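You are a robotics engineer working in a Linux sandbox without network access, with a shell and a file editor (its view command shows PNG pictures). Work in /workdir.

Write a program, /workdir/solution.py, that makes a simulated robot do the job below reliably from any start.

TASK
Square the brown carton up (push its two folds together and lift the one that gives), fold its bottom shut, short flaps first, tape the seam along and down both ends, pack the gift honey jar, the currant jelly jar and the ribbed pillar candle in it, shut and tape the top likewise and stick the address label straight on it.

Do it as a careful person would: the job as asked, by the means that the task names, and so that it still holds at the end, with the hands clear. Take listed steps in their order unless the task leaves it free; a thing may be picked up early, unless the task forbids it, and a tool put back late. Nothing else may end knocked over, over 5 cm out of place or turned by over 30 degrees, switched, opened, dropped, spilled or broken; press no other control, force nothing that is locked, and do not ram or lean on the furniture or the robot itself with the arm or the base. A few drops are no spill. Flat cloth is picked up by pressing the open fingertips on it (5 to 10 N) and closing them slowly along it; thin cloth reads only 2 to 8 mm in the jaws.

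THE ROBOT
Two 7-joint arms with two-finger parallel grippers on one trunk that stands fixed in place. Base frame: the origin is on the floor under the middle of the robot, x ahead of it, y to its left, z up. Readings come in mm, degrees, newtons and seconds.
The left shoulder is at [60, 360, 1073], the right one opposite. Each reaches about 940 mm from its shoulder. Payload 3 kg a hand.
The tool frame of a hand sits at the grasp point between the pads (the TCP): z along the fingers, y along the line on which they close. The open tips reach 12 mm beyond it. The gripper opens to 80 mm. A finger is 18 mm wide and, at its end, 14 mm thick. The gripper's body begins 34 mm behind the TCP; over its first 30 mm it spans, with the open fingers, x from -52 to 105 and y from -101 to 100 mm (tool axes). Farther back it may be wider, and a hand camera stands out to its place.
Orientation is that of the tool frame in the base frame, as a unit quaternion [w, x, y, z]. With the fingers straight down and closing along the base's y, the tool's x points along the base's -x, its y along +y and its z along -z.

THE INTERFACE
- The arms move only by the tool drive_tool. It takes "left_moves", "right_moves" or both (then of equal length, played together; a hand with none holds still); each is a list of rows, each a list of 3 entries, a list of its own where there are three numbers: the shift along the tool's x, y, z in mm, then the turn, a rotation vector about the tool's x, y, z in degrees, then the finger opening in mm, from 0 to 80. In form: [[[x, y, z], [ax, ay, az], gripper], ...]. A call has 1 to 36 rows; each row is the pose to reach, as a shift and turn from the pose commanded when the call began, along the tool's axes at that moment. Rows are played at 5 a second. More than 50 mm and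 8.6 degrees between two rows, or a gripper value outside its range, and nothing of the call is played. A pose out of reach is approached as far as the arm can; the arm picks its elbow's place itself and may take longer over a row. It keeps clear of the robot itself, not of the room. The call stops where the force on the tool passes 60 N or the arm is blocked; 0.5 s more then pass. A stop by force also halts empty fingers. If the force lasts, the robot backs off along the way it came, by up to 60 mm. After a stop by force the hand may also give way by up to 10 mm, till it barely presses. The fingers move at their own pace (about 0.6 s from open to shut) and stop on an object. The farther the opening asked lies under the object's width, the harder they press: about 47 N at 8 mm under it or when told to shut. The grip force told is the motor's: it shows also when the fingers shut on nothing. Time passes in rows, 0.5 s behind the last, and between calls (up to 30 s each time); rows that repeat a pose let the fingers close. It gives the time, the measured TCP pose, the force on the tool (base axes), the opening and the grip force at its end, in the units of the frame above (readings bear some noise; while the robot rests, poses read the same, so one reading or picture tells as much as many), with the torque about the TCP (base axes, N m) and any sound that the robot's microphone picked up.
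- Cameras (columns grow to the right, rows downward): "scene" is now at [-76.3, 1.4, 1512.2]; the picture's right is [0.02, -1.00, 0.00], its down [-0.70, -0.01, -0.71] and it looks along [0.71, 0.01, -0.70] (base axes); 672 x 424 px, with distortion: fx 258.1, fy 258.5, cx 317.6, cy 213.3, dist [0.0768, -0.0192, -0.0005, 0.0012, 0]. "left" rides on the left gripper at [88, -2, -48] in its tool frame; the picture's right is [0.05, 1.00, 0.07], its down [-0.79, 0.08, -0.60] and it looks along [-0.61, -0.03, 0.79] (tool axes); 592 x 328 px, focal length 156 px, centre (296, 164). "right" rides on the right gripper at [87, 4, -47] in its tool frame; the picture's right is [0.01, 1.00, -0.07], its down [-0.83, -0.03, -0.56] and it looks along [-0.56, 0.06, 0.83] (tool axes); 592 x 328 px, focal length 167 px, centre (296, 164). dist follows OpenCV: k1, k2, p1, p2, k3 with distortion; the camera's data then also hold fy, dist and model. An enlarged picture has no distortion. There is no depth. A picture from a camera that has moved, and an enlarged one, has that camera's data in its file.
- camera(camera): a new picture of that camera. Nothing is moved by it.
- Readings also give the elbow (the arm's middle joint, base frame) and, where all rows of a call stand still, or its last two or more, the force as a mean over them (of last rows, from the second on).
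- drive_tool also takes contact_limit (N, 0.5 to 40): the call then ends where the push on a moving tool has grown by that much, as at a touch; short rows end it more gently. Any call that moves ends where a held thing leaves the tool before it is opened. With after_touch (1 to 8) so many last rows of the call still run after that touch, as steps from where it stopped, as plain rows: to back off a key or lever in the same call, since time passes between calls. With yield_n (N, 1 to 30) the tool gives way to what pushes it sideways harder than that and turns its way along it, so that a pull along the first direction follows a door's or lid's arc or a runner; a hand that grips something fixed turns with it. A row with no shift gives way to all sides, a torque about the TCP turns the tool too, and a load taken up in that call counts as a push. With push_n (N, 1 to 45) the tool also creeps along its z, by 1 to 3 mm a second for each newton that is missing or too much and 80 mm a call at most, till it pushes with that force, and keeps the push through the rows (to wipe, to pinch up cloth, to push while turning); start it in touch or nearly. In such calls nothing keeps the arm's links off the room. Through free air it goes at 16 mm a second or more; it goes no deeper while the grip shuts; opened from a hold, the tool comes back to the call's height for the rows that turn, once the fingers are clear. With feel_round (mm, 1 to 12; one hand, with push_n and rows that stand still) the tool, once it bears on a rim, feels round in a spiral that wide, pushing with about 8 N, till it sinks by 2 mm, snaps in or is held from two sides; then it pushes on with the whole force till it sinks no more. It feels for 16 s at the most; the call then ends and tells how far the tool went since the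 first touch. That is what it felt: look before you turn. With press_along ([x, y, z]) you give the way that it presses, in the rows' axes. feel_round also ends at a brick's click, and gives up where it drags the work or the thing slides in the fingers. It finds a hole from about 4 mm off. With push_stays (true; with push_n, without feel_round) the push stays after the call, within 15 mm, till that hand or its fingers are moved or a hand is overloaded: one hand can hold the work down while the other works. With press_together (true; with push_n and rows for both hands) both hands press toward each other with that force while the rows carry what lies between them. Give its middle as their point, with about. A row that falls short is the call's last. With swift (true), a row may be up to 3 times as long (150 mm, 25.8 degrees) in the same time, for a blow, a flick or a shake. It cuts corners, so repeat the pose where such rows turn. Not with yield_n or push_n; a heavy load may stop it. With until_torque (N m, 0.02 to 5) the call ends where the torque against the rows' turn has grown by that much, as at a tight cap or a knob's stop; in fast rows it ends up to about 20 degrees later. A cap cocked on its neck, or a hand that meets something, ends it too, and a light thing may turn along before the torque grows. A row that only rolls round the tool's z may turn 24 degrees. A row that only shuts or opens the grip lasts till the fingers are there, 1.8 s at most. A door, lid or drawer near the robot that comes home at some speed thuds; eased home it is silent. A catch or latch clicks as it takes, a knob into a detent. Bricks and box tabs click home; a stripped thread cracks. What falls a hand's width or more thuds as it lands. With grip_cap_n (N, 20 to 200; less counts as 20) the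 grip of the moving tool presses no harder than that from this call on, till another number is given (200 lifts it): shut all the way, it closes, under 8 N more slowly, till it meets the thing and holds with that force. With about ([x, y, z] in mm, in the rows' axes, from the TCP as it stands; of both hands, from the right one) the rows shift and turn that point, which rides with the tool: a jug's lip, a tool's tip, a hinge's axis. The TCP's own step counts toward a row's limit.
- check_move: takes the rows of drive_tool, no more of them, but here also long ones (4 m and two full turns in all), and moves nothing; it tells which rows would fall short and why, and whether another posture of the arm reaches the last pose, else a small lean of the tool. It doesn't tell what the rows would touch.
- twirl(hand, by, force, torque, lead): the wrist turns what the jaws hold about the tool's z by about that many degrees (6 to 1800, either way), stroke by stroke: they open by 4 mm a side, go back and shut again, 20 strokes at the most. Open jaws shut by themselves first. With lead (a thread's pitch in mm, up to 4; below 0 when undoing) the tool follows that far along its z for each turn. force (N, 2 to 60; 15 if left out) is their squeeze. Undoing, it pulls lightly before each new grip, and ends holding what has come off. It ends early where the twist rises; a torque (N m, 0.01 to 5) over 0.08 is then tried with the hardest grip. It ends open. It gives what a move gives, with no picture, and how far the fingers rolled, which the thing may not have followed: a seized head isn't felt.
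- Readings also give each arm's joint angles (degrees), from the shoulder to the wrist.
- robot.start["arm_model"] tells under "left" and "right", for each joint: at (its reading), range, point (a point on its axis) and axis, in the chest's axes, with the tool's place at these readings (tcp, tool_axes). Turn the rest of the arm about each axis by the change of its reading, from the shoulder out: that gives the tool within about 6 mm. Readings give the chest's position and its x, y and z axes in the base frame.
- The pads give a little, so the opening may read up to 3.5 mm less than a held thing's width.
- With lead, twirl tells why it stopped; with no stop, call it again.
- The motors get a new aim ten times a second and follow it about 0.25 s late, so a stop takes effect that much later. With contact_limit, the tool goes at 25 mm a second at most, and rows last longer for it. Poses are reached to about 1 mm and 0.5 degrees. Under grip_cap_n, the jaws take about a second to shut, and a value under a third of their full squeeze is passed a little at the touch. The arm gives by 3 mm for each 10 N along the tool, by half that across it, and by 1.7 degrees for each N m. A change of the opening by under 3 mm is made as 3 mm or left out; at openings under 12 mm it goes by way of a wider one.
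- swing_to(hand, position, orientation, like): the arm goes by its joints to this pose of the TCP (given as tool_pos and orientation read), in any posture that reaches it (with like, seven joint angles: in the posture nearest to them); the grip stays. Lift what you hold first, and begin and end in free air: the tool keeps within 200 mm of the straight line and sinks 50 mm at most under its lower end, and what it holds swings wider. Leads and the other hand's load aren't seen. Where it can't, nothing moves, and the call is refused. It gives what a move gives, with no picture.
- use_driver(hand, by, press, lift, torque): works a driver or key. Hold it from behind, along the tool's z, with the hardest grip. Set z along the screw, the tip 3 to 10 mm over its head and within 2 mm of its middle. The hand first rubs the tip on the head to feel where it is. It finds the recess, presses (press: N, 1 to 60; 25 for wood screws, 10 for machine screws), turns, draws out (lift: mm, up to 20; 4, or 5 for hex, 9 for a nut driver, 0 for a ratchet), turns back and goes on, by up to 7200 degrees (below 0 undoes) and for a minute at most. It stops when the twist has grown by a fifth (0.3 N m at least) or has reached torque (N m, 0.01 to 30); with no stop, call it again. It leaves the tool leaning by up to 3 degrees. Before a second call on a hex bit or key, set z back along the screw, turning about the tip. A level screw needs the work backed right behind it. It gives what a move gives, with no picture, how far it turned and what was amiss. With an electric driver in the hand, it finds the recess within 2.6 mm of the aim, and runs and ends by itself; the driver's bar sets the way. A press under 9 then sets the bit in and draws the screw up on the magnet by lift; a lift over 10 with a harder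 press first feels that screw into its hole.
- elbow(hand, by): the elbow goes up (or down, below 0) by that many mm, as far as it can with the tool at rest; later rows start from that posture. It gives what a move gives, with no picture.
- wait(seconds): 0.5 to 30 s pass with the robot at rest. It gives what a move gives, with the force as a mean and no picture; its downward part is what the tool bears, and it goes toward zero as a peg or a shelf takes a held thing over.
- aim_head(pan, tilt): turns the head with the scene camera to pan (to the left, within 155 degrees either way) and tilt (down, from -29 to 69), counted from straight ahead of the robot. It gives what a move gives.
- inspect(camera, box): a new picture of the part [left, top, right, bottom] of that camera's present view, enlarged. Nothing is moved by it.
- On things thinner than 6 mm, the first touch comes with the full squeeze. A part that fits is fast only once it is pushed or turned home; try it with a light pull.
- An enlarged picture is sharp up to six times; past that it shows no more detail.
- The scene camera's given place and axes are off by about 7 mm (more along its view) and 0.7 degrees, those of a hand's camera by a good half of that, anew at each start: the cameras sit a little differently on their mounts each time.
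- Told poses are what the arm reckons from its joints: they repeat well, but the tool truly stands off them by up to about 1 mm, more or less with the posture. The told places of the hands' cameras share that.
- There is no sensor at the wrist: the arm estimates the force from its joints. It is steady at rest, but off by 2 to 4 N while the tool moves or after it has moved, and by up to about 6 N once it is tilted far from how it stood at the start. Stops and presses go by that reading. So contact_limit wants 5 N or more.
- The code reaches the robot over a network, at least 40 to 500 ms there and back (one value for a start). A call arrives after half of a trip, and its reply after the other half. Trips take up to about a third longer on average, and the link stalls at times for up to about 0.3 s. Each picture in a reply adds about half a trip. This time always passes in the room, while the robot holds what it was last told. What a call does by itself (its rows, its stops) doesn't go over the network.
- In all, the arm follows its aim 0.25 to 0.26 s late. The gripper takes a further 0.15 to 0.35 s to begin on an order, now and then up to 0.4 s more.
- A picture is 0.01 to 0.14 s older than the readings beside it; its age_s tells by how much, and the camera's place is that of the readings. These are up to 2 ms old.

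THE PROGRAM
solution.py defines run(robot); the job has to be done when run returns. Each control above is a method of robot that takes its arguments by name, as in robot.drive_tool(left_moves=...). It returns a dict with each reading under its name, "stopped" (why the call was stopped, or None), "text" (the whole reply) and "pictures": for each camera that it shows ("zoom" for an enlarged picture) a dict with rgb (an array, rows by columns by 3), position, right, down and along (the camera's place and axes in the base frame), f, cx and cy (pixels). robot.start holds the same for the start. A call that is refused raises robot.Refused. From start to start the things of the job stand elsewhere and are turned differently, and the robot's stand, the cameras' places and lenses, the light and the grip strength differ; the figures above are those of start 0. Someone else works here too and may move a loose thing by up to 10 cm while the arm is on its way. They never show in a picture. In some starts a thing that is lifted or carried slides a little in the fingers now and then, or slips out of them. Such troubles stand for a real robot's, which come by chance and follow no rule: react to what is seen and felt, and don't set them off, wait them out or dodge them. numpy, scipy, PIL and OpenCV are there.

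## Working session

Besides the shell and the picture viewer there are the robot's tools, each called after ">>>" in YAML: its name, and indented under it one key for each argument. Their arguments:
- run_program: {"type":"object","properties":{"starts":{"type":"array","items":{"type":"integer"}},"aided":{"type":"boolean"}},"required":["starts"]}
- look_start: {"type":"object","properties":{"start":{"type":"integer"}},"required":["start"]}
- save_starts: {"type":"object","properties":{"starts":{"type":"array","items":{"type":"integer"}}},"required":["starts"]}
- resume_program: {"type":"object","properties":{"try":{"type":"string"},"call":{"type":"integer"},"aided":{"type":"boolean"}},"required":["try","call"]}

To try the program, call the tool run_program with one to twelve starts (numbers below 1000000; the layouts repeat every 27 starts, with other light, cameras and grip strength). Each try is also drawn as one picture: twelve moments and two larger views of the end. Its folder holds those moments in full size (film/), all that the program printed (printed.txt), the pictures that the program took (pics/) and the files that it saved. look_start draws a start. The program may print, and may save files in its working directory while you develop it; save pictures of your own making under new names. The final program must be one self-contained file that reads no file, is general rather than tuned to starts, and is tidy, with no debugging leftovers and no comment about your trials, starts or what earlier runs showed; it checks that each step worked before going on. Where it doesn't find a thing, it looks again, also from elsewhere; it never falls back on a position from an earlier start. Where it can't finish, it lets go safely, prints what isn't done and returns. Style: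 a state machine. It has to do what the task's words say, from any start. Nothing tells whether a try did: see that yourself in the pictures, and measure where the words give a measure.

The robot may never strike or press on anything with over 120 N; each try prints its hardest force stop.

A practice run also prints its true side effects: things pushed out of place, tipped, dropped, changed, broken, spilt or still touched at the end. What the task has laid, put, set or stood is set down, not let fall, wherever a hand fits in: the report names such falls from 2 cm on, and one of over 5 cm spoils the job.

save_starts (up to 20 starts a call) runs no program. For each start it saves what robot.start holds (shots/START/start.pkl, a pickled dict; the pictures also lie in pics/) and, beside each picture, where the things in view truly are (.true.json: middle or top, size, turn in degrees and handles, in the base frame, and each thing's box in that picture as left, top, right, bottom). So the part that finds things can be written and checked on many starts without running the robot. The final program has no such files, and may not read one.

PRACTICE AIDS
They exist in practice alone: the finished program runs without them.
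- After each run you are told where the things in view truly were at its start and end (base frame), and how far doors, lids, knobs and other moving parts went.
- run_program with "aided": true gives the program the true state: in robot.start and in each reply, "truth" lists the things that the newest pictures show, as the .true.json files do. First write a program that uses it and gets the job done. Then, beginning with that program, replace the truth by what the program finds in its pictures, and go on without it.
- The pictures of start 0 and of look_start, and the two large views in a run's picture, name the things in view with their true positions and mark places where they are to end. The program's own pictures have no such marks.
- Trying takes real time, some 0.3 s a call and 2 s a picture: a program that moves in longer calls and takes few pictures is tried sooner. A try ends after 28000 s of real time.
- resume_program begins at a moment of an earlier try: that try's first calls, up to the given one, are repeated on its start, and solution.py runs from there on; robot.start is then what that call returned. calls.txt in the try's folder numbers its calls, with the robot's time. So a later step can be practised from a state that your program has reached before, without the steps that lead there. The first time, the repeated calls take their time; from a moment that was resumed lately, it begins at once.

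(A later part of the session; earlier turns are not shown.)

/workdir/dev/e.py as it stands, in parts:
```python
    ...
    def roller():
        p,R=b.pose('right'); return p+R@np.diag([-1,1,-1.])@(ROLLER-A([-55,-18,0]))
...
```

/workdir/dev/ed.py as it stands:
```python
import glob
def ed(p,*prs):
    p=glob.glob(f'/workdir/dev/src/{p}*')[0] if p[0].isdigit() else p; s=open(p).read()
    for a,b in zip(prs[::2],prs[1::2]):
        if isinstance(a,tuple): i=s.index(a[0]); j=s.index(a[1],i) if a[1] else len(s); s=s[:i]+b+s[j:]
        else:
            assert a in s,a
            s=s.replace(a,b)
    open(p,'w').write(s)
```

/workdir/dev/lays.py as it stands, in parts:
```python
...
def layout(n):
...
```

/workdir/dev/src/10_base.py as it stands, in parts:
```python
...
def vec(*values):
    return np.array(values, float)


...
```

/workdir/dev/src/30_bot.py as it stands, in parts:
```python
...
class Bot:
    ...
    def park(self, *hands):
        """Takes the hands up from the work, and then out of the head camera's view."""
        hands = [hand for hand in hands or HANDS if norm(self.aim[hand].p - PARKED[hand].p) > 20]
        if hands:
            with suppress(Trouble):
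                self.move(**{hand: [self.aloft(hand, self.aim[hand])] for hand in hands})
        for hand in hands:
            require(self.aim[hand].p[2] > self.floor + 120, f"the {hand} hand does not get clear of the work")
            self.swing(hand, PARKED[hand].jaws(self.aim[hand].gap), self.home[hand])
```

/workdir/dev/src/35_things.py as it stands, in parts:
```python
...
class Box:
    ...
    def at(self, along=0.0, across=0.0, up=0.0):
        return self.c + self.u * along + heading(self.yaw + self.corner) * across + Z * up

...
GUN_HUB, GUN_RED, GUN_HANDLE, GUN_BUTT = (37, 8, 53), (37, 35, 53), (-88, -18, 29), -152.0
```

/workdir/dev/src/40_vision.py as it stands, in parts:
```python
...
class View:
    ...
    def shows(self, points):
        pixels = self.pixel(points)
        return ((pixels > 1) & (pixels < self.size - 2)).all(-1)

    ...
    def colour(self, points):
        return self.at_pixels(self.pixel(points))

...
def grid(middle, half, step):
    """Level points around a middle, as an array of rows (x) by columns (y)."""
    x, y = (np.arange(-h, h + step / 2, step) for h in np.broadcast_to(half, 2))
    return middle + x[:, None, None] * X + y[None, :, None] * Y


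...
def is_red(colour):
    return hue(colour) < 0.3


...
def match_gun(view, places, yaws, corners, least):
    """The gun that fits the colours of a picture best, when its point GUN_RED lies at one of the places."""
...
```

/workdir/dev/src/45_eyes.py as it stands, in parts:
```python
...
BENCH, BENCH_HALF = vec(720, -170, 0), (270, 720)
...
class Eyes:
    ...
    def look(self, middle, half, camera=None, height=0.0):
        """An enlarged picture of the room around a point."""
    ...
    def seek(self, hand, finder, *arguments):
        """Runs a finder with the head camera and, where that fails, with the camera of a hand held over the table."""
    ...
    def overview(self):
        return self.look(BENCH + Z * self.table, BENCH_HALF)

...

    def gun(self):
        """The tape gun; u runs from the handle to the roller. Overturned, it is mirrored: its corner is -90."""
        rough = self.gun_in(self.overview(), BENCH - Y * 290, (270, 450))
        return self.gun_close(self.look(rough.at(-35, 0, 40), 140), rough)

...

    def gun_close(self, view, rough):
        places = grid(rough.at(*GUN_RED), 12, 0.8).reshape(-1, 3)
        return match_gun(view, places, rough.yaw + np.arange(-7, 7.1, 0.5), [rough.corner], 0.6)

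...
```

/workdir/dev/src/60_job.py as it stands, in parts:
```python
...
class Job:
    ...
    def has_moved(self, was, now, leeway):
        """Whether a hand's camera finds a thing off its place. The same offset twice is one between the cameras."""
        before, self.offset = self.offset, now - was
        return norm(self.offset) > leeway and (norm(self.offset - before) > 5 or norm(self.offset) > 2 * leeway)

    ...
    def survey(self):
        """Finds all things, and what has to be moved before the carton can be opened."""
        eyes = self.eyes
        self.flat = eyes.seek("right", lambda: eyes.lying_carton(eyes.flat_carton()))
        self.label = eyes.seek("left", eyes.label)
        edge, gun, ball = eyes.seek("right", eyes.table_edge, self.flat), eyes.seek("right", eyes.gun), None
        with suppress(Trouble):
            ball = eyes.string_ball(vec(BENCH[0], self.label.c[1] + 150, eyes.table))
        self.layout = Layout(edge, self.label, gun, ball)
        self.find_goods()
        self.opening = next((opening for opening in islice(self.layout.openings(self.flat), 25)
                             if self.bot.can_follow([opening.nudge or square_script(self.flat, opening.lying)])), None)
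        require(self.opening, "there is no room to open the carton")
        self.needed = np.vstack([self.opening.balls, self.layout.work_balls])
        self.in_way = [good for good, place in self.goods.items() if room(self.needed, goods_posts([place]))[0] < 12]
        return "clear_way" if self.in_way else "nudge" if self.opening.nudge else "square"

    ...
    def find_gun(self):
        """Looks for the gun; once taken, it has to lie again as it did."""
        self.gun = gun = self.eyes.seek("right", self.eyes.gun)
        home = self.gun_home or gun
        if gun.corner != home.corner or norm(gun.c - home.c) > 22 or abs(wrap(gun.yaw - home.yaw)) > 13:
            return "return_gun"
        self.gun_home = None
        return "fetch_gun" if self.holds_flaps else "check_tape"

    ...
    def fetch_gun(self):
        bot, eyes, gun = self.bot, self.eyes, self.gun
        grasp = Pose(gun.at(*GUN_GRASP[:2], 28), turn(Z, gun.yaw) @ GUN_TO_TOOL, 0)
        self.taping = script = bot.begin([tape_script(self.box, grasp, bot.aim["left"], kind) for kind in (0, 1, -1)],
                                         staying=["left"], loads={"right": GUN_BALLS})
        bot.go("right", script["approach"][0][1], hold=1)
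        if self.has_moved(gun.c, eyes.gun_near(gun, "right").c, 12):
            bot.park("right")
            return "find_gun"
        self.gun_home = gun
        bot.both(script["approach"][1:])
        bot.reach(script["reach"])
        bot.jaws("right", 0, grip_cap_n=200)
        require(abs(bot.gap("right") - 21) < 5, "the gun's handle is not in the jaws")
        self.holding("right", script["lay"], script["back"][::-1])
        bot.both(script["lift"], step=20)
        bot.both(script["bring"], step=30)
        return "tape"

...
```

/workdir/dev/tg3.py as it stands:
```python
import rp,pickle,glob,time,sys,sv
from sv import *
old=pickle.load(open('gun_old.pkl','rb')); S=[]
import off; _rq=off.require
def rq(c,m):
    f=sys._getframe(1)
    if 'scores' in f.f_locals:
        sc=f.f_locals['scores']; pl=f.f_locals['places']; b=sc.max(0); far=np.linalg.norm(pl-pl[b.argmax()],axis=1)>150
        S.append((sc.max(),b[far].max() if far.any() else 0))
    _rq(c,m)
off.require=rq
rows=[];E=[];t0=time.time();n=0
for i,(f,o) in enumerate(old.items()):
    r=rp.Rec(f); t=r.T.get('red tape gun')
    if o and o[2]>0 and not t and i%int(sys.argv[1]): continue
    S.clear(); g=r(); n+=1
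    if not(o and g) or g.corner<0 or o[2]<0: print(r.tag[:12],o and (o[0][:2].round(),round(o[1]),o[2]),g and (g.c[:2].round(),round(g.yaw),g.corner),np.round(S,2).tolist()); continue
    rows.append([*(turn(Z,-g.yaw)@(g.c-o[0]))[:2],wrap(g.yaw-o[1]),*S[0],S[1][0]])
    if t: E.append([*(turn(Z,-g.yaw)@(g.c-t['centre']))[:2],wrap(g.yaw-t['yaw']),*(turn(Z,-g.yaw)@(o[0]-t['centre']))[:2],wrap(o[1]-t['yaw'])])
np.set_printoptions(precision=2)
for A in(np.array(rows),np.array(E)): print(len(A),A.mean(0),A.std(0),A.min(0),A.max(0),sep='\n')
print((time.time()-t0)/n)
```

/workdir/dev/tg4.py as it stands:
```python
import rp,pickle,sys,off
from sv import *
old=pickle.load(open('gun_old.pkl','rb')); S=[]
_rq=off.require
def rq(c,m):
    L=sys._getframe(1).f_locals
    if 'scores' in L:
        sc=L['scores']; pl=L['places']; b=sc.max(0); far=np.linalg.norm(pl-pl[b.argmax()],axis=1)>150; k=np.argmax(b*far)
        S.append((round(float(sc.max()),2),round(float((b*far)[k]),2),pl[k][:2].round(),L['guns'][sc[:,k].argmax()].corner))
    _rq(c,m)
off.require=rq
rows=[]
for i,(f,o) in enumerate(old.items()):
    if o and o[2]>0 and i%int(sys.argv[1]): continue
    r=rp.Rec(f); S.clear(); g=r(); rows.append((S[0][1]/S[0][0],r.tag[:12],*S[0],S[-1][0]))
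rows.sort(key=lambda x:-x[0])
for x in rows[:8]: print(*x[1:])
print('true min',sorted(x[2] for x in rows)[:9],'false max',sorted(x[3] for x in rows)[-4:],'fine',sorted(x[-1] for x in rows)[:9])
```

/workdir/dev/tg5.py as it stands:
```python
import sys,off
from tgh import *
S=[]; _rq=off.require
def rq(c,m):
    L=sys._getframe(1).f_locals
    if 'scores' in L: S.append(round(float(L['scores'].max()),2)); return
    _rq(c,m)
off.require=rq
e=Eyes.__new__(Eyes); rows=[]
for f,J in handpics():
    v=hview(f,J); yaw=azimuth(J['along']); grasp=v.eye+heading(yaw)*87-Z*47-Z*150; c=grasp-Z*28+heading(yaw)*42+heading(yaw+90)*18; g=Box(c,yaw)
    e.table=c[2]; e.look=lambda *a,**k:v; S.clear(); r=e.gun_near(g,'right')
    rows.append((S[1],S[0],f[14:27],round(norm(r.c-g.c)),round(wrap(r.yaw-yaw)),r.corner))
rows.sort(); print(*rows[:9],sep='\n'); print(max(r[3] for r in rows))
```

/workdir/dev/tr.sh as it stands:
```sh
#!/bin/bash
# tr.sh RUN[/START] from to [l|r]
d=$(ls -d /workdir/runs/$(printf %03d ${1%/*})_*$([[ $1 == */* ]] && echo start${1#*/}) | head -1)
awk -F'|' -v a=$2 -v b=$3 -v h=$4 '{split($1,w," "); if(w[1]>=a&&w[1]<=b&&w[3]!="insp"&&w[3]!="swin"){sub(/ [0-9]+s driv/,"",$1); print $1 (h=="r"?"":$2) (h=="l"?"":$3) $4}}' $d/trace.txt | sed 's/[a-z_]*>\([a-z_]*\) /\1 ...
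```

View /tmp/m.png

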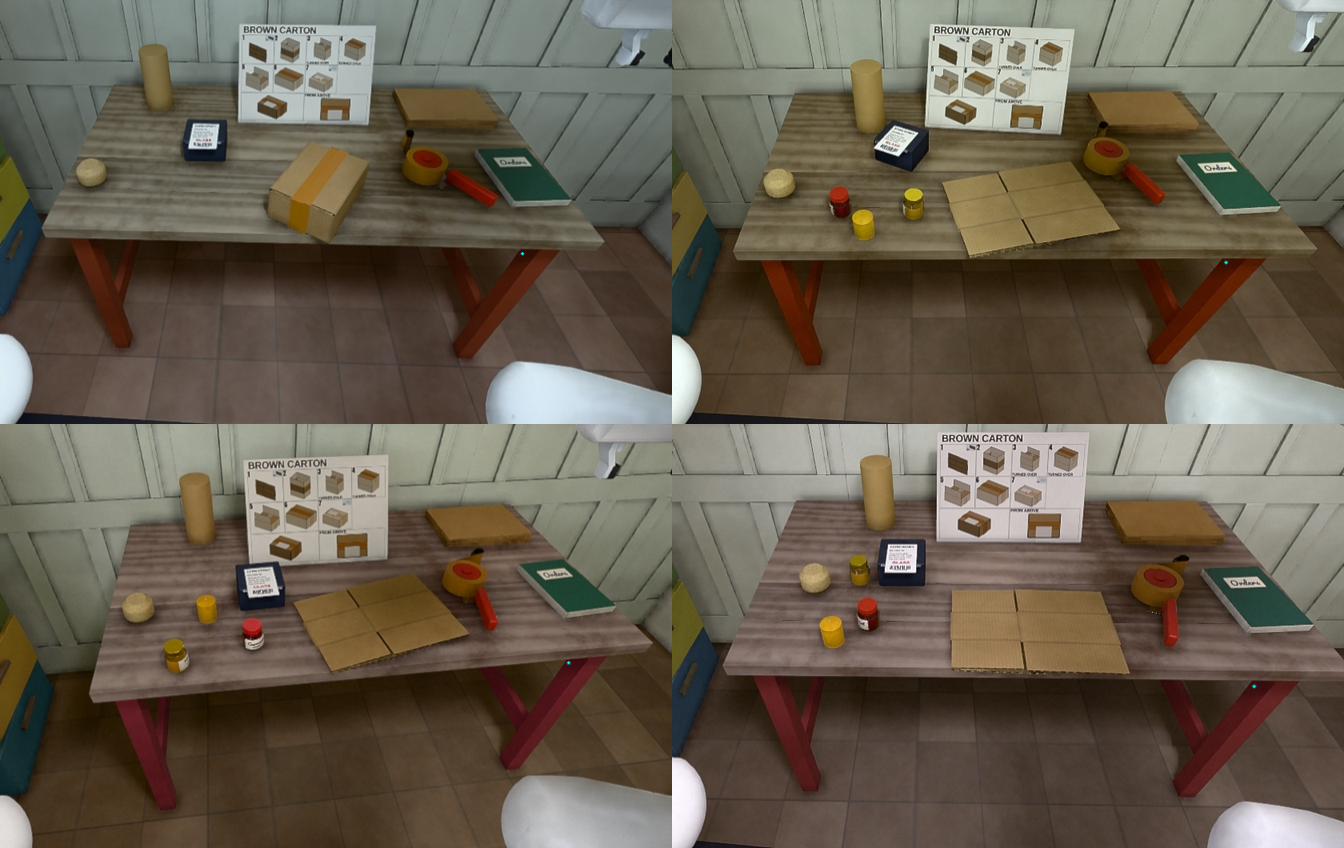

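```bash
cd /workdir/dev; cat > e1.py <<'E'
from ed import ed
ed('45',('    def gun(self):','    def gun_close'),'''    def gun(self, edge):
        """The tape gun; u runs from the handle to the roller. Overturned, it is mirrored: its corner is -90."""
        places = grid(BENCH + vec(0, -290, self.table + GUN_RED[2]), (270, 450), 5)
        rough = self.gun_in(self.overview(), places[(places - edge.c) @ edge.u > 0])
        return self.gun_close(self.look(rough.at(-35, 0, 40), 140), rough)

    def gun_near(self, gun, camera):
        view = self.look(gun.at(-35, 0, 40), 200, camera)
        return self.gun_close(view, self.gun_in(view, grid(gun.at(*GUN_RED), 180, 5)))

    def gun_in(self, view, places):
        places = places[is_red(view.colour(places)) & view.shows(places)]
        return match_gun(view, places, range(0, 360, 4), (90, -90), 0.15)

''','[rough.corner], 0.6)','[rough.corner], 0.5)')
ed('60','''        edge, gun, ball = eyes.seek("right", eyes.table_edge, self.flat), eyes.seek("right", eyes.gun), None
''','''        edge = eyes.seek("right", eyes.table_edge, self.flat)
        gun, ball = eyes.seek("right", eyes.gun, edge), None
''','self.eyes.seek("right", self.eyes.gun)','self.eyes.seek("right", self.eyes.gun, self.layout.edge)',
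'''        if self.has_moved(gun.c, eyes.gun_near(gun, "right").c, 12):
''','''        with suppress(Trouble):
            self.gun = eyes.gun_near(gun, "right")
        if self.has_moved(gun.c, self.gun.c, 12):
''')
E
python e1.py; python lint.py 20
sed -i 's/g=r();/g=r(Box(vec(560,-600,0),0));/' tg3.py tg4.py; python tg5.py & python tg4.py 10; wait
```

```text
[]
(0.68, 0.62, '110_start196/', 14, 5, 90)
(0.7, 0.67, '109_start180/', 4, 4, 90)
(0.72, 0.6, '109_start193/', 12, -1, 90)
(0.76, 0.69, '108_start180/', 5, 4, 90)
(0.83, 0.68, '110_start192/', 6, 1, 90)
(0.88, 0.83, '104_start115/', 6, 1, 90)
(0.9, 0.85, '110_start197/', 16, 6, 90)
(0.9, 0.86, '108_start172/', 11, -1, 90)
(0.92, 0.78, '104_start127/', 8, 6, 90)
23
087/11/0057_ 0.38 0.21 [ 695. -555.] 90 0.97
086/4/0124_g 0.68 0.35 [ 670. -535.] -90 0.73
109/194/0032 0.58 0.29 [ 695. -700.] 90 0.97
109/196/0088 0.73 0.36 [ 625. -680.] 90 0.98
086/4/0070_g 0.74 0.36 [ 670. -535.] -90 0.77
109/206/0589 0.6 0.29 [ 705. -580.] 90 0.98
086/4/0033_g 0.7 0.33 [ 670. -535.] -90 0.76
089/30/0346_ 0.51 0.24 [ 600. -580.] -90 0.98
true min [0.23, 0.24, 0.24, 0.38, 0.51, 0.56, 0.58, 0.58, 0.58] false max [0.36, 0.37, 0.37, 0.42] fine [0.24, 0.24, 0.25, 0.73, 0.76, 0.76, 0.77, 0.81, 0.82]
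```

```bash
cd /workdir/dev; ./tr.sh 110/165 198 211 | cut -c1-170; echo; ./tr.sh 110/200 183 191 | cut -c1-170; sed -n '/=fold_short@1/,/=find_gun/p' ../runs/110_start165/log.txt | cut -c1-150 | head -20;  sed -n '/=fold_short@1/,/=find_gun/p' ../runs/110_start200/log.txt | cut -c1-150 | head -20
```

```text
198 _short>bear l 572,-94,982 F-1,0,0 T0,0,-0.2 g3.3/33 r* 770,-205,933 F-3,-3,12 T0.2,0.6,0.3 g79.9/0 
199 crease_between_walls l* 576,-85,982 F-2,-1,-1 T-0.1,-0.1,-0.1 g3.3/33 r 770,-205,928 F-2,-1,3 T-0.1,0.2,0.1 g79.9/0 
200 _short>bear l* 576,-86,981 F-4,-1,10 T0.1,0.2,-0.1 g3.3/33 r 770,-205,928 F-2,-1,2 T0,0.1,0.1 g79.9/0 
201 _short>bear l* 576,-86,981 F-4,-1,13 T0.1,0.2,-0.1 g3.3/34 r 770,-205,928 F-2,-1,2 T0,0.1,0.1 g79.9/0 
202 crease_between_walls l 576,-86,981 F-5,-1,14 T0.1,0.1,-0.1 g3.3/33 r* 773,-207,910 F-1,0,4 T-0.1,0,0.1 g79.9/0 
203 crease_between_walls square l* 566,-109,982 F-2,5,5 T0.5,0.2,0.1 g3.3/33 r 774,-208,908 F-2,-4,2 T0,0,0.2 g79.9/0 
204 fold_short anchor l 565,-111,982 F-1,2,5 T0.6,0.2,0.1 g3.3/33 r* 806,-223,927 F-2,-1,3 T0.1,0.2,0.1 g79.9/0 
205 bear l 565,-110,982 F-2,3,5 T0.5,0.1,0.2 g3.3/33 r* 806,-222,926 F-2,-1,14 T0.1,0.6,0.1 g79.9/0 
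206 bear l 565,-110,982 F-2,3,4 T0.5,0.1,0.2 g3.3/33 r* 806,-223,925 F-2,-1,20 T0.1,0.8,0 g79.9/0 
207 bear l 565,-110,982 F-2,3,4 T0.4,0.1,0.2 g3.3/33 r* 806,-223,925 F-2,-1,23 T0.2,0.9,0 g79.9/0 
208 jaws l* 566,-110,983 F0,-1,-2 T0.1,0.1,-0.2 g16.3/0 r 806,-222,925 F0,-1,23 T0.3,1.0,0 g79.9/0 
209 fold_short behind second l* 534,-97,985 F-1,-1,0 T0,-0.1,-0.1 g0/26 r 806,-222,925 F1,0,23 T0.3,1.0,-0.1 g79.9/0 
210 gently crease second l* 561,-111,920 F-5,0,3 T0,-0.4,0.1 g79.5/0 r 806,-223,926 F0,-2,4 T0.1,0.1,0.1 g79.9/0 TOUCH
211 377s wait goes_well l 561,-111,920 F-5,0,4 T-0.1,-0.4,0.1 g79.5/0 r 806,-223,926 F0,-2,4 T0.2,0.1,0.1 g79.9/0 

183 crease_between_walls square l* 568,-103,973 F-4,6,6 T0.2,0,0.4 g3.4/26 r 768,-214,901 F-4,-1,6 T-0.2,0,-0.1 g80/0 
184 fold_short anchor l 568,-104,973 F-4,4,7 T0.2,0,0.5 g3.4/26 r* 800,-231,918 F-1,0,6 T0,-0.1,-0.1 g80/0 
185 bear l 568,-104,973 F-4,4,7 T0.2,0,0.5 g3.4/26 r* 801,-231,917 F-1,-1,15 T0.2,0.2,0 g80/0 
186 bear l 568,-104,973 F-3,3,7 T0.2,-0.1,0.5 g3.4/25 r* 801,-231,916 F-2,-1,20 T0.3,0.4,0 g80/0 
187 bear l 568,-104,973 F-3,4,6 T0.1,0,0.5 g3.4/26 r* 801,-231,916 F-2,-1,24 T0.4,0.6,0 g80/0 
188 jaws l* 569,-104,974 F0,1,0 T-0.2,-0.1,0.2 g16.3/0 r 801,-231,916 F-2,-1,23 T0.3,0.5,-0.1 g80/0 
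189 fold_short behind second l* 538,-87,977 F-1,0,0 T0,-0.2,0.2 g0/47 r 801,-231,916 F-1,-1,21 T0.4,0.6,0 g80/0 
190 gently crease second l* 565,-103,911 F-1,1,4 T-0.1,-0.3,0.2 g80/0 r 801,-230,917 F-3,-1,5 T0,-0.3,-0.1 g80/0 TOUCH
191 351s wait goes_well l 565,-103,911 F-1,1,4 T-0.1,-0.3,0.2 g80/0 r 801,-230,918 F-3,-1,5 T0,-0.2,-0.1 g80/0 
=fold_short@172
fold_short: a hand met something in its way ['bot.gently(script["crease second"])']  @210
=find_carton@217
   upri 677,-142,-20,88 [nan,nan,nan,nan] tilt 90 e -3,0,-0,1 [49,55,-2,-66] fit 0.48
=fold_long@219
   upri 676,-140,-20,89 [90,nan,90,90] tilt 90 e -0,-0,-0,1 [-0,90,2,2] fit 0.53
=find_gun@242
=fold_short@160
fold_short: a hand met something in its way ['bot.gently(script["crease second"])']  @190
=find_carton@197
   upri 673,-143,-25,88 [nan,nan,nan,nan] tilt 90 e -1,-0,-0,-1 [49,68,-3,-66] fit 0.46
=fold_long@199
   upri 671,-143,-26,89 [90,nan,90,90] tilt 90 e 1,0,0,0 [0,90,2,2] fit 0.46
=find_gun@222
```

```bash
cd /workdir/dev; sed -n '/=turn_over/,/=pack/p' ../runs/110_start199/log.txt | cut -c1-150 | head -24; ./tr.sh 110/199 301 310 | cut -c1-170; ./tr.sh 110/199 336 347 | cut -c1-170;  sed -n '/=turn_over/,/=pack/p' ../runs/110_start165/log.txt | cut -c1-150 | head -24; 
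```

```text
=turn_over@281
turn_over: the flap is not in the jaws ['require(bot.gap("right") > 2, "the flap is no']  @309
=find_side_up@317
   upri 706,-150,-25,92 [nan,nan,nan,nan] tilt 90 e -6,1,-0,-4 [8,-5,0,1] fit 0.37
   upri 706,-150,-25,88 [nan,nan,nan,nan] tilt 90 e -0,-1,-0,0 [90,90,92,94] fit 0.46
=turn_over@320
 [346] reach:2 r 560,-244,875 F6,2,1 g0 STOP  row 16 (right hand): the held thing left the tool; the commanded pose is n
turn_over: stopped in row 16 (right hand): the held thing left the tool; the co ['bot.reach(script["set down"], 18, 15)']  @346
=find_side_up@354
   upri 700,-203,-19,92 [nan,nan,nan,nan] tilt 90 e 0,-1,0,-0 [4,-0,-0,-1] fit 0.59
=spread@356
   upri 680,-153,-28,92 [nan,nan,nan,nan] tilt 90 e 1,-1,0,-0 [-18,0,-51,-68] fit 0.56
=pack@381
301 turn_over>poke_in>bear l* 696,-74,934 F-8,5,28 T0.3,0.5,0.1 g49.9/1 r 595,-12,782 F7,2,0 T0,0.3,-0.5 g32.0/0 
302 turn_over>gives_way reach l 698,-73,934 F0,-1,4 T0.2,0.1,0 g49.9/0 r* 612,-19,781 F4,2,0 T0,0.3,-0.5 g32.0/0 TOUCH
303 turn_over>bear l* 698,-73,934 F0,-1,12 T0.3,0.3,0 g49.9/0 r 611,-19,782 F4,3,-1 T-0.1,0.1,-0.5 g32.0/0 
304 turn_over>bear l* 698,-73,934 F-3,0,21 T0.4,0.4,-0.1 g49.9/0 r 611,-19,782 F4,3,-1 T-0.1,0.1,-0.5 g32.0/0 
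305 turn_over>bear l* 698,-73,934 F-6,4,27 T0.5,0.5,-0.1 g49.9/0 r 611,-19,783 F4,3,-2 T-0.1,0.1,-0.5 g32.0/0 
306 poke_in l* 699,-72,933 F-4,4,26 T0.7,0.5,-0.1 g49.9/0 r* 613,-18,782 F2,7,0 T-0.1,0.2,-0.7 g31.6/0 
307 turn_over>poke_in>bear l* 699,-72,933 F-4,4,28 T0.7,0.5,-0.2 g49.9/0 r 613,-18,782 F2,6,0 T-0.1,0.2,-0.6 g31.6/0 
308 turn_over>gives_way reach l 700,-72,934 F2,2,26 T0.4,0.7,-0.2 g49.9/0 r* 614,-19,782 F-11,8,2 T-0.3,0.1,-0.9 g32.0/1 
309 jaws l 705,-70,933 F13,1,25 T0.5,0.2,-0.4 g48.8/0 r* 618,-23,781 F-7,0,1 T-0.1,0.2,-0.6 g0/48 
310 630s wait goes_well l 705,-70,933 F13,1,25 T0.5,0.2,-0.4 g48.8/0 r 618,-23,781 F-7,0,1 T-0.1,0.2,-0.6 g0/48 
336 poke_in ease off l* 717,-84,948 F1,-1,-1 T0.1,0,-0.2 g49.9/0 r* 619,-20,781 F6,2,0 T0,0.3,-0.5 g32.0/0 
337 poke_in brace l* 716,-84,934 F-1,0,7 T0.1,0.1,0.1 g49.9/1 r 619,-20,782 F6,2,0 T0,0.3,-0.4 g32.0/0 
338 turn_over>poke_in>bear l* 716,-84,934 F-5,1,16 T0.2,0.2,0.1 g49.9/1 r 619,-19,782 F6,2,0 T0,0.2,-0.4 g32.0/0 
339 turn_over>poke_in>bear l* 716,-84,934 F-6,2,22 T0.2,0.3,0.1 g49.9/1 r 619,-19,782 F6,2,0 T0,0.3,-0.4 g32.0/0 
340 turn_over>poke_in>bear l* 717,-84,934 F-8,3,27 T0.3,0.3,0.1 g49.9/1 r 619,-19,782 F6,2,0 T0,0.3,-0.5 g32.0/0 
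341 turn_over>gives_way reach l 717,-84,934 F-6,3,27 T0.3,0.3,0.1 g49.9/1 r* 644,-30,782 F-6,3,2 T-0.2,0,-0.6 g32.4/1 
342 jaws l 717,-84,934 F-5,1,26 T0.3,0.5,0 g49.9/1 r* 644,-33,780 F-3,1,0 T-0.2,0.2,-0.7 g2.3/26 
343 turn_over clear l* 748,122,1063 F-1,-1,-1 T0.2,-0.1,0.1 g49.9/0 r 648,-32,782 F4,1,0 T-0.1,0.2,-0.6 g2.3/26 
344 turn_over roll l 748,122,1063 F-1,-2,0 T0.3,0,-0.1 g49.9/0 r* 576,-264,945 F4,2,-2 T-0.1,0.1,-0.4 g2.7/28 
345 turn_over roll l 748,122,1063 F-1,-2,0 T0.3,-0.1,-0.1 g49.9/0 r* 579,-249,957 F5,1,-2 T-0.1,0.1,-0.5 g2.3/26 
346 reach set down l 748,122,1063 F1,-2,-2 T0.1,0.1,-0.1 g49.9/0 r* 560,-244,875 F6,2,1 T0,0.2,-0.4 g0/0 stopped in row 16 (right hand): the held thing left the tool; the
347 720s wait goes_well l 748,122,1063 F0,-3,-2 T0.1,0.1,-0.1 g49.9/0 r 560,-244,876 F6,2,1 T0,0.3,-0.4 g0/48 
=turn_over@329
turn_over: the short flap does not give way to the finger ['self.poke_in(script)']  @368
=find_side_up@375
   upri 683,-147,-22,92 [nan,nan,nan,nan] tilt 90 e -6,2,0,-3 [8,-4,-2,1] fit 0.38
   upri 683,-147,-22,88 [nan,nan,nan,nan] tilt 90 e 1,-0,0,2 [90,90,92,95] fit 0.46
=turn_over@378
=find_side_up@396
   upri 678,-186,-17,92 [nan,nan,nan,nan] tilt 90 e -0,1,0,-1 [12,-0,-0,3] fit 0.58
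=spread@398
   upri 672,-151,-28,92 [nan,nan,nan,nan] tilt 90 e 1,1,0,-1 [-18,0,-54,-69] fit 0.54
=pack@424
```

```bash
cd /workdir/runs; for d in $(ls -d 10[489]_* 110_* | sort -V); do n=$(grep -c "gives_way reach" $d/trace.txt); t=$(grep "gives_way reach" $d/trace.txt | grep -c TOUCH); g=$(grep "turn_over clear" $d/trace.txt | sed 's/.* g\([0-9.]*\/[0-9]*\).*/\1/' | tr '\n' ' '); echo -n "${d/_start/\/}:$n,$t $g| "; done; echo; ../dev/tr.sh 110/199 285 302 | cut -c1-170
```

```text
104/108:0,0 2.9/23 | 104/109:0,0 3.1/24 | 104/113:0,0 2.9/28 | 104/114:0,0 2.8/24 | 104/115:0,0 3.0/21 | 104/117:0,0 2.9/28 | 104/121:0,0 2.7/28 | 104/125:0,0 3.0/29 | 104/126:0,0 | 104/127:0,0 2.8/26 | 104/137:0,0 | 104/139:0,0 2.6/29 | 108/126:14,12 3.1/23 | 108/137:1,0 2.6/27 | 108/165:3,0 3.0/28 3.0/33 3.0/33 | 108/170:1,0 2.9/23 | 108/171:1,0 2.9/31 | 108/172:1,0 2.8/26 | 108/173:1,0 2.9/26 | 108/174:0,0 | 108/176:1,0 2.7/26 | 108/177:1,0 3.0/25 | 108/178:0,0 | 108/180:0,0 | 109/137:1,0 2.6/25 | 109/165:2,0 3.0/28 3.0/33 | 109/174:1,0 2.9/22 | 109/180:1,0 3.0/22 | 109/189:1,0 2.9/24 | 109/190:1,0 2.7/28 | 109/193:1,0 2.9/28 | 109/194:1,0 2.8/28 | 109/195:1,0 2.9/26 | 109/196:1,0 2.8/27 | 109/202:1,0 2.9/24 | 109/206:1,0 2.7/29 | 110/165:7,6 3.0/27 | 110/178:1,0 2.7/26 | 110/191:1,0 2.9/26 | 110/192:1,0 2.7/29 | 110/196:0,0 | 110/197:1,0 2.7/24 | 110/198:0,0 | 110/199:7,5 2.3/26 | 110/200:1,0 2.9/26 | 110/201:1,0 2.7/26 | 110/203:1,0 2.9/28 | 110/204:0,0 | 
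285 turn_over approach l* 696,-73,941 F0,-1,0 T0.1,0,0 g49.9/0 r* 595,-12,782 F4,2,0 T0,0.1,-0.3 g32.0/0 
286 poke_in brace l* 696,-73,934 F-2,0,4 T0.1,-0.1,0.1 g49.9/0 r 595,-12,782 F4,1,0 T0.1,0.1,-0.3 g32.0/0 
287 turn_over>poke_in>bear l* 696,-73,933 F-4,1,13 T0.2,0,0.1 g49.9/0 r 595,-12,782 F4,1,0 T0,0.1,-0.3 g32.0/0 
288 turn_over>poke_in>bear l* 696,-73,933 F-7,3,23 T0.2,0.1,0 g49.9/0 r 595,-12,783 F4,1,0 T0.1,0.1,-0.3 g32.0/0 
289 turn_over>poke_in>bear l* 697,-73,933 F-8,4,26 T0.3,0.2,0 g49.9/0 r 595,-12,783 F4,2,0 T0.1,0.1,-0.3 g32.0/0 
290 turn_over>gives_way reach l 700,-72,934 F1,-2,2 T0.2,0,-0.1 g49.9/0 r* 608,-16,783 F3,4,1 T-0.1,0.3,-0.7 g32.0/1 TOUCH
291 turn_over>bear l* 700,-72,934 F-3,0,12 T0.3,0.2,-0.1 g49.9/0 r 608,-17,783 F3,2,0 T0,0.1,-0.5 g32.0/0 
292 turn_over>bear l* 700,-72,933 F-6,2,22 T0.4,0.3,-0.1 g49.9/0 r 608,-17,783 F4,3,1 T0,0.3,-0.4 g32.0/0 
293 turn_over>bear l* 700,-71,933 F-5,3,26 T0.4,0.4,-0.1 g49.9/0 r 608,-17,783 F4,3,1 T0,0.3,-0.4 g32.0/0 
294 turn_over>bear l* 700,-71,933 F-6,4,29 T0.4,0.4,-0.1 g49.9/0 r 607,-17,783 F4,3,1 T0,0.3,-0.3 g32.0/0 
295 poke_in l* 702,-70,933 F-3,6,29 T0.5,0.6,-0.1 g49.9/0 r* 609,-17,784 F3,6,0 T-0.2,0.2,-0.7 g31.6/0 
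296 turn_over>gives_way reach l 703,-70,934 F1,-2,4 T0.1,0,0 g49.9/0 r* 611,-16,783 F3,3,0 T-0.1,0.2,-0.7 g32.0/0 TOUCH
297 poke_in ease off l* 696,-75,947 F0,-1,0 T0.2,0.1,-0.1 g49.9/0 r* 596,-12,782 F7,2,-1 T0,0.3,-0.5 g32.0/0 
298 poke_in brace l* 696,-75,934 F-1,0,6 T0.1,0.2,0.1 g49.9/1 r 595,-12,782 F7,2,-1 T0,0.3,-0.5 g32.0/0 
299 turn_over>poke_in>bear l* 696,-75,934 F-4,2,16 T0.2,0.3,0.1 g49.9/0 r 595,-12,782 F7,2,0 T0,0.3,-0.5 g32.0/0 
300 turn_over>poke_in>bear l* 696,-74,933 F-6,3,23 T0.3,0.4,0.1 g49.9/1 r 595,-12,782 F7,2,0 T0,0.2,-0.5 g32.0/0 
301 turn_over>poke_in>bear l* 696,-74,934 F-8,5,28 T0.3,0.5,0.1 g49.9/1 r 595,-12,782 F7,2,0 T0,0.3,-0.5 g32.0/0 
302 turn_over>gives_way reach l 698,-73,934 F0,-1,4 T0.2,0.1,0 g49.9/0 r* 612,-19,781 F4,2,0 T0,0.3,-0.5 g32.0/0 TOUCH
```

```bash
cd /workdir/dev; cat low.py; python low.py 110_start199 2>&1 | head -20;  python low.py 110_start165 2>&1 | head -20
```

```text
import glob,pickle,sys
for pat in sys.argv[1:]:
  for d in sorted(glob.glob('/workdir/runs/'+pat)):
    out=[]
    for f in sorted(glob.glob(d+'/see_*upright*'))[:6]:
        T=pickle.load(open(f,'rb'))['truth']; i=T.get('brown carton inside',{})
        out.append(f.split('see_')[1][1:4]+':'+','.join(f"{w[0]}{T[k]['now']:.0f}" for w in('back','front','left','right') if (k:=f'brown carton {w} top flap') in T)+f" {i.get('top',[0,0])[0]:.0f},{i.get('top',[0,0])[1]:.0f},{i.get('yaw',0):.0f}")
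    if out: print(d[-11:],' | '.join(out))
10_start199 114: 665,-140,-26 | 133: 660,-143,-17 | 173: 681,-141,-24 | 195:b9,f-1,l0 683,-137,-24 | 272: 684,-140,-23 | 318: 703,-149,-25
10_start165 153: 663,-135,-26 | 172: 655,-130,-18 | 218: 674,-141,-20 | 241:b8,f0,l0 674,-139,-20 | 320: 674,-140,-20 | 376: 680,-146,-22
```

```bash
cd /workdir/dev; python low.py '110_*' '109_*' '108_*' | sed 's/[0-9]*: [-0-9,]* |//g' | cut -c1-90; ./tr.sh 110/199 140 168 | cut -c1-170
```

```text
10_start165    241:b8,f0,l0 674,-139,-20 |  376: 680,-146,-22
10_start178    251:b4,f4,l0 673,-154,-23 |  364: 687,-187,-16
10_start191    210:b0,f2,l0 669,-145,-28 |  316: 684,-188,-16
10_start192    222:b-1,f1,l0 674,-145,-27 |  328: 693,-185,-15
10_start196    215:b1,f1,l0 674,-142,-27
10_start197    214:b-0,f1,l0 686,-143,-22 |  320: 702,-187,-16
10_start198    163:b0,f2,l-0 692,-144,-27
10_start199    195:b9,f-1,l0 683,-137,-24 |  318: 703,-149,-25
10_start200    221:b0,f2,l0 670,-143,-26 |  329: 685,-192,-19
10_start201    163:b-0,f4,l-0 685,-169,-26 |  275: 690,-209,-15
10_start203    185:b-0,f3,l0 682,-184,-27 |  295: 691,-228,-15
10_start204    165:b0,f1,l-0 682,-150,-27
09_start137    216:b-0,f2,l0 678,-145,-27 |  324: 692,-186,-16
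09_start165    238:b-0,f2,l0 680,-128,-29 |  355: 698,-136,-31
09_start174    194:b2,f3,l-0 668,-159,-29 |  308: 653,-214,-25
09_start180    137:b-0,f5,l-0 675,-145,-27 |  251: 683,-183,-15
09_start189    187:b2,f4,l0 689,-147,-22 |  295: 693,-187,-16
09_start190    212:b-0,f1,l-0 670,-143,-23 |  320: 684,-182,-15
09_start193    281:b-1,f4,l0 685,-147,-23 |  390: 695,-185,-15
09_start194    214:b-1,f2,l0 672,-144,-27 |  320: 680,-183,-16
09_start195    251:b0,f2,l0 671,-173,-28 |  358: 682,-214,-16
09_start196    213:b-1,f2,l0 671,-145,-27 |  318: 685,-182,-13
09_start202    249:b1,f5,l0 663,-183,-26 |  361: 671,-224,-14
09_start206    214:b0,f1,l0 690,-143,-23 |  323: 702,-185,-14
08_start126    154:b7,f2,l-0 674,-145,-27 |  293: 687,-145,-25
08_start137    244:b-0,f2,l0 675,-151,-28 |  349: 677,-186,-17
08_start165    211:b1,f3,l0 660,-141,-26 |  326: 677,-151,-28
08_start170    246:b-0,f2,l0 669,-141,-23 |  354: 688,-184,-14
08_start171    166:b1,f2,l-0 693,-145,-27 |  275: 701,-184,-14
08_start172    184:b-1,f3,l0 689,-146,-26 |  288: 701,-187,-15
08_start173    199:b-0,f2,l-0 672,-137,-27 |  304: 678,-183,-14
08_start174    185: 654,-151,-26
08_start176    183:b2,f1,l-0 672,-182,-28 |  289: 681,-222,-15
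08_start177    165:b-0,f2,l0 659,-141,-28 |  273: 670,-183,-13
08_start178    230:b0,f5,l0 675,-145,-22
08_start180    136:b1,f5,l-0 673,-139,-26
140 fold_short behind first l 558,-153,983 F-2,-1,2 T0.3,-0.2,0.1 g3.5/26 r* 808,-220,987 F3,-1,0 T0.1,0.2,0.1 g0/26 
141 bear l* 558,-153,983 F-3,-1,9 T0.4,-0.1,0.1 g3.5/26 r 808,-220,987 F3,0,-1 T0,0.2,0.1 g0/26 
142 bear l* 558,-153,983 F-4,0,12 T0.4,-0.1,0.1 g3.5/25 r 808,-220,987 F2,0,-1 T0,0.2,0.1 g0/26 
143 gently tip first l 558,-152,983 F-2,-2,13 T0.4,0.1,-0.1 g3.5/25 r* 795,-213,974 F2,1,10 T0.2,0.3,0 g79.6/0 
144 fold_short square l* 572,-112,981 F-3,-3,1 T0.1,0.1,-0.4 g3.5/26 r 795,-214,971 F4,0,5 T0.2,0.5,0.1 g79.6/0 
145 crease_between_walls l* 575,-106,981 F-2,-3,0 T-0.1,0.1,-0.3 g3.5/25 r 795,-214,971 F4,-1,4 T0.2,0.5,0 g79.6/0 
146 _short>bear l* 576,-106,981 F-4,-3,10 T0.1,0.2,-0.3 g3.5/25 r 795,-213,971 F4,0,4 T0.2,0.4,0 g79.2/0 
147 _short>bear l* 576,-106,981 F-6,-1,14 T0,0.3,-0.1 g3.5/25 r 795,-213,971 F4,0,3 T0.2,0.4,0 g79.2/0 
148 crease_between_walls l 578,-105,981 F-2,-2,0 T0.4,0,-0.1 g3.5/25 r* 781,-207,935 F0,-2,2 T0.2,0.3,0.1 g79.6/0 TOUCH
149 crease_between_walls l 577,-105,981 F0,-2,0 T0.3,0.1,0 g3.5/25 r* 781,-206,933 F0,-1,4 T0.2,0.4,0 g79.6/0 TOUCH
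150 _short>bear l 578,-105,981 F1,-2,0 T0.1,0.1,0.1 g3.5/26 r* 781,-206,929 F-3,0,5 T0.1,0.2,0.2 g79.6/0 
151 _short>bear l 577,-105,981 F1,-3,0 T0.2,0.2,-0.1 g3.5/25 r* 781,-206,926 F0,-2,5 T0.4,0.3,0.2 g79.6/0 
152 _short>bear l 577,-105,981 F1,-2,0 T0.2,0.1,0 g3.5/25 r* 781,-207,922 F0,-1,5 T0.1,0.1,0.1 g79.6/0 
153 _short>bear l 577,-105,981 F0,-2,0 T0.2,0.1,0 g3.5/26 r* 781,-207,919 F0,-1,6 T0.1,0.3,0.1 g79.6/0 
154 _short>bear l 577,-105,981 F0,-2,0 T0.2,0.1,0 g3.5/26 r* 781,-207,916 F0,-2,6 T0.2,0.2,0 g79.6/0 
155 _short>bear l 577,-105,981 F0,-2,0 T0.2,0.2,0 g3.5/25 r* 782,-206,912 F2,-2,6 T0.3,0.4,0.1 g79.6/0 
156 _short>bear l 577,-105,981 F0,-2,0 T0.2,0.1,0 g3.5/26 r* 782,-207,910 F2,-1,6 T0.3,0.3,0.1 g79.6/0 
157 crease_between_walls l* 582,-96,981 F-1,-3,-1 T0.2,-0.2,0 g3.5/25 r 781,-206,910 F0,-1,5 T0.2,0.3,0.1 g79.6/0 
158 _short>bear l* 582,-96,981 F-3,-2,10 T0.3,-0.1,0 g3.5/25 r 781,-206,910 F1,-1,4 T0.2,0.3,0.1 g79.6/0 
159 _short>bear l* 583,-96,981 F-4,-2,14 T0.3,-0.1,0 g3.5/25 r 781,-206,910 F1,-1,4 T0.3,0.3,0.1 g79.6/0 
160 crease_between_walls l 583,-96,981 F-3,-1,13 T0.3,-0.1,0 g3.5/26 r* 784,-208,911 F1,-1,5 T0.2,0.2,0.1 g79.6/0 
161 crease_between_walls square l* 576,-110,982 F2,0,5 T0.5,-0.1,-0.2 g3.5/25 r 784,-208,910 F0,-1,4 T0.1,0.2,0 g79.6/1 
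162 fold_short anchor l 575,-111,982 F1,-1,5 T0.6,-0.1,-0.1 g3.5/25 r* 816,-223,930 F1,0,10 T0.2,0.5,0.1 g79.6/0 
163 bear l 575,-110,982 F2,-1,4 T0.5,-0.1,-0.1 g3.5/25 r* 816,-223,928 F-2,1,17 T0.4,0.9,0.1 g80/2 
164 bear l 575,-110,982 F2,-1,4 T0.5,-0.1,0 g3.5/25 r* 816,-222,928 F-1,1,22 T0.4,1.1,0.1 g80/1 
165 bear l 575,-110,982 F2,0,4 T0.5,-0.1,-0.1 g3.5/25 r* 816,-222,928 F-1,1,24 T0.5,1.2,0.1 g79.6/1 
166 jaws l* 576,-110,982 F1,-1,2 T0.3,0.1,-0.1 g16.4/0 r 816,-222,927 F-1,1,23 T0.5,1.1,0.1 g80/2 
167 fold_short behind second l* 545,-98,986 F-1,-1,1 T0.2,-0.1,0.2 g0/40 r 816,-223,927 F0,0,19 T0.6,0.9,0 g79.6/0 
168 gently crease second l* 568,-109,900 F-1,-2,6 T0.3,-0.3,0.2 g80/0 r 816,-222,927 F-3,1,20 T0.5,0.9,0 g80/2 
```

```bash
cd /workdir/dev; cat b.py; cat harness.py
```

```text
#!/usr/bin/env python3
"""b.py [-r run state] [-s stop] [-v st1,st2(=2)] [-n (no aid)] : build the dev solution.py"""
import sys,glob,base64,os,py_compile
a=sys.argv[1:]; saved=[]; first=''; stop=''; verb={}; aid=True
while a:
    if a[0]=='-r':
        rn,_,sn=a[1].partition('/'); d=glob.glob('/workdir/runs/%03d_*%s'%(int(rn),sn and 'start'+sn))[0]; f=sorted(glob.glob(f'{d}/st_*{a[2]}.pkl' if not a[2].isdigit() else f'{d}/st_{int(a[2]):04d}_*.pkl'))[-1]
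        saved.append(base64.b64encode(open(f,'rb').read()).decode()); print('resume',os.path.basename(d),'call',int(os.path.basename(f).split('_')[1])); a=a[3:]
    elif a[0]=='-s': stop=a[1]; a=a[2:]
    elif a[0]=='-v': verb={x.split('=')[0]:int((x+'=1').split('=')[1]) for x in a[1].split(',')}; a=a[2:]
    elif a[0]=='-f': first=a[1]; a=a[2:]
    elif a[0]=='-n': aid=False; a=a[1:]
src=''.join(open(f).read() for f in sorted(glob.glob('/workdir/dev/src/*.py')))+open('/workdir/dev/harness.py').read()
if aid: src+=open('/workdir/dev/aid.py').read()
if os.path.exists('/workdir/dev/x.py'): src+=open('/workdir/dev/x.py').read()
open('/workdir/solution.py','w').write(src+f'SAVED={saved!r}; STOP_AT={stop!r}; START={first!r}; VERBOSE={verb!r}\n'); py_compile.compile('/workdir/solution.py',doraise=True)
from lint import lint
print(lint(open('/workdir/solution.py').read()) or 'ok')


# ================= development harness =================
import pickle, base64, traceback, sys, os
np.set_printoptions(suppress=True, precision=0, linewidth=200)
_log=open('log.txt','w'); _tr=open('trace.txt','w'); _jt=open('joints.txt','w'); import re
def log(*a):
    _log.write(' '.join(str(x) for x in a)+'\n'); _log.flush()
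def print(t): tb=traceback.extract_tb(sys.exc_info()[2]); log(t[11:90],[x.line[:45] for x in tb if x.name==D.state][:1],'' if isinstance(sys.exc_info()[1],Trouble) else [f'EXC {x.name}:{x.line[:60]}' for x in tb[-3:]],f'@{D.n}')
class D: n=0; verbose=False; truth={}; state=''
def fmt(v,k=0): return ','.join(f'{x:.{k}f}' for x in v)
_call=Bot.call
def call(s,name,**k):
    o=_call(s,name,**k); D.n+=1
    st=[x for x in traceback.extract_stack() if x.name not in('_play','move','go','both','shift','call','step','run','<module>','look','g')]
    _tr.write(f"{D.n} {o.get('clock',0):.0f}s {name[:4]} "+'>'.join(x.name for x in st if x.filename==st[-1].filename)[-32:]+' '+''.join(re.findall(r'\["([a-z ]+)"\]',' '.join(x.line or '' for x in st[-3:]))[-1:])+' |'+' |'.join(f" {h[0]}{'*' if h+'_moves' in k or k.get('hand')==h else ''} {fmt(o[h+'_tool_pos'])} F{fmt(o[h+'_force'])} T{fmt(o[h+'_torque'],1)} g{o[h+'_finger_gap']:.1f}/{o[h+'_grasp_force']:.0f}" for h in HANDS if h+'_force' in o).replace('-0,','0,').replace('-0 ','0 ').replace('-0.0','0').replace('0.0','0')+' | '+' '.join(l[:200] for l in o.get('text','').split('\n') if name=='drive_tool' and not l.startswith(('left_','right_','left j','right j','clock','chest','head p')) and 'as much' not in l)+(' TOUCH' if 'as much' in (o.get('stopped') or '') else ' STOP' if o.get('stopped') else '')+'\n'); _tr.flush()
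    if name in('drive_tool','swing_to','elbow'): _jt.write(f"{D.n} {fmt(o['left_joint angles'])} | {fmt(o['right_joint angles'])} | {fmt(o['right_tool_pos'])}\n"); _jt.flush()
    if 'truth' in o:
        t=o['truth']; t=t.get('things',t) if isinstance(t,dict) else t
        if name in('camera','inspect','aim_head'): D.truth={x['name']:x for x in t}
    extra=[l[:90] for l in o.get('text','').split('\n') if l.startswith(('heard','the ')) and (D.verbose or l!='heard: rip')]
    if o.get('stopped') and (D.verbose or 'as much as' not in o['stopped']): extra.append('TOUCH' if 'as much as' in o['stopped'] else 'STOP '+o['stopped'][10:85])
    if name=='drive_tool' and (D.verbose or extra):
        f=sys._getframe(1)
        if not extra and 'bear' in [x.name for x in traceback.extract_stack(limit=8)]: return o
        while f.f_code.co_name in('_play','move','go','both','shift','jaws','touch','call'): f=f.f_back
        if extra or f.f_code.co_name not in('swing','park'): log(f' [{D.n}] {f.f_code.co_name}:{f.f_lineno-getattr(f.f_code,"co_firstlineno")}',*[f"{h[0]} {fmt(o[h+'_tool_pos'])} F{fmt(o[h+'_force'])} g{o[h+'_finger_gap']:.0f}" for h in HANDS if h+'_moves' in k or D.verbose==2],*extra)
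    elif extra: log(f' [{D.n}]',name,*extra)
    return o
Bot.call=call
_plan=Bot.plan
def plan(s,*a,**k):
    p=_plan(s,*a,**k)
    if (-1e9<p.margin<4 and D.state!='draw_good') or D.verbose: log(f'   plan {p.choice}/{len(a[0])} margin {p.margin:.0f}')
    return p
Bot.plan=plan
def carton(tag=''):
    T=D.truth; out=[]
    for k,t in T.items():
        if 'now' in t and (abs(t['now'])>1.5 and 'back wall' not in k and 'right wall' not in k): out.append(k[13:].replace(' bottom flap','B').replace(' top flap','T').replace(' wall','W')+f"={t['now']:.0f}")
    c=T.get('brown carton'); i=T.get('brown carton inside')
    log('   ',tag,' '.join(sorted(out)),(fmt(c['centre']),c['yaw'],c['tilt']) if c else '', (fmt(i['top']),i['yaw']) if i else '')
def peek(bot,pt=None,half=250,cam='scene'):
    o=bot.call('camera',camera=cam)
    if pt is not None:
        P=o['pictures'][cam]; q=np.array([P['right'],P['down'],P['along']])@(pt-P['position']); H,W=P['rgb'].shape[:2]
        u=P['cx']+P['f']*q[0]/q[2]; v=P['cy']+P['f']*q[1]/q[2]; w=P['f']*half/q[2]; h=w*H/W; T=D.truth
        bot.call('inspect',camera=cam,box=[int(x) for x in(max(0,u-w),max(0,v-h),min(W,u+w),min(H,v+h))]); D.truth={**D.truth,**T}
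def corner_truth():
    T=D.truth; return T['brown carton left wall']['now'] if 'brown carton left wall' in T else T['brown carton right wall']['now'] if 'brown carton right wall' in T else 88
def run(robot):
    if SAVED:
        job,D.n,state=load(robot); state=START or state
    else: job=Job(robot); state='prepare'
    try:
        while state not in('end',STOP_AT):
            save(job,state); D.verbose=VERBOSE.get(state,0); D.state=state
            log(f'={state}@{D.n}')
            state=job.step(state) if hasattr(job,'step') else getattr(job,state)()
        save(job,state); log(f'== {state} @{D.n} t={job.bot.now["clock"]:.0f}')
    except Exception:
        e=sys.exc_info(); log('EXC',repr(e[1]),[f'{x.name}:{x.lineno}' for x in traceback.extract_tb(e[2])][1:],[l for l in job.bot.now.get('text','').split('\n') if not l.startswith(('left_','right_','clock','chest','head'))]); log(job.bot.joints('left'),job.bot.joints('right'))
    peek(job.bot,getattr(job,'box',Box(vec(670,-170,850),0)).c,330); carton('end')
import io
class Pk(pickle.Pickler):
    def persistent_id(s,o):
        if o is s.robot: return 'robot'
        if isinstance(o,np.ndarray) and o.dtype==np.uint8 and o.ndim==3: return o.shape
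        if isinstance(o,Good): return {CANDLE:'CANDLE',HONEY:'HONEY',JELLY:'JELLY'}[o]
        if isinstance(o,type) and globals().get(o.__name__) is o and o.__module__==Job.__module__: return o.__name__
class Up(pickle.Unpickler):
    def persistent_load(s,k): return s.robot if k=='robot' else np.zeros(k,np.uint8) if isinstance(k,tuple) else globals()[k]
def save(job,state):
    now=job.bot.now; job.bot.now={k:v for k,v in now.items() if k not in('pictures','truth','text')}
    with open(f'st_{D.n:04d}_{state}.pkl','wb') as f:
        p=Pk(f); p.robot=job.bot.robot; p.dump((job,D.n,state))
    job.bot.now=now
def load(robot):
    all=[]
    for b in SAVED:
        u=Up(io.BytesIO(base64.b64decode(b))); u.robot=robot; all.append(u.load())
    return min(all,key=lambda j:abs(j[0].bot.now['clock']-robot.start['clock'])+sum(norm(vec(*j[0].bot.now[k])-robot.start[k]) for k in('left_tool_pos','right_tool_pos','chest position')))
```

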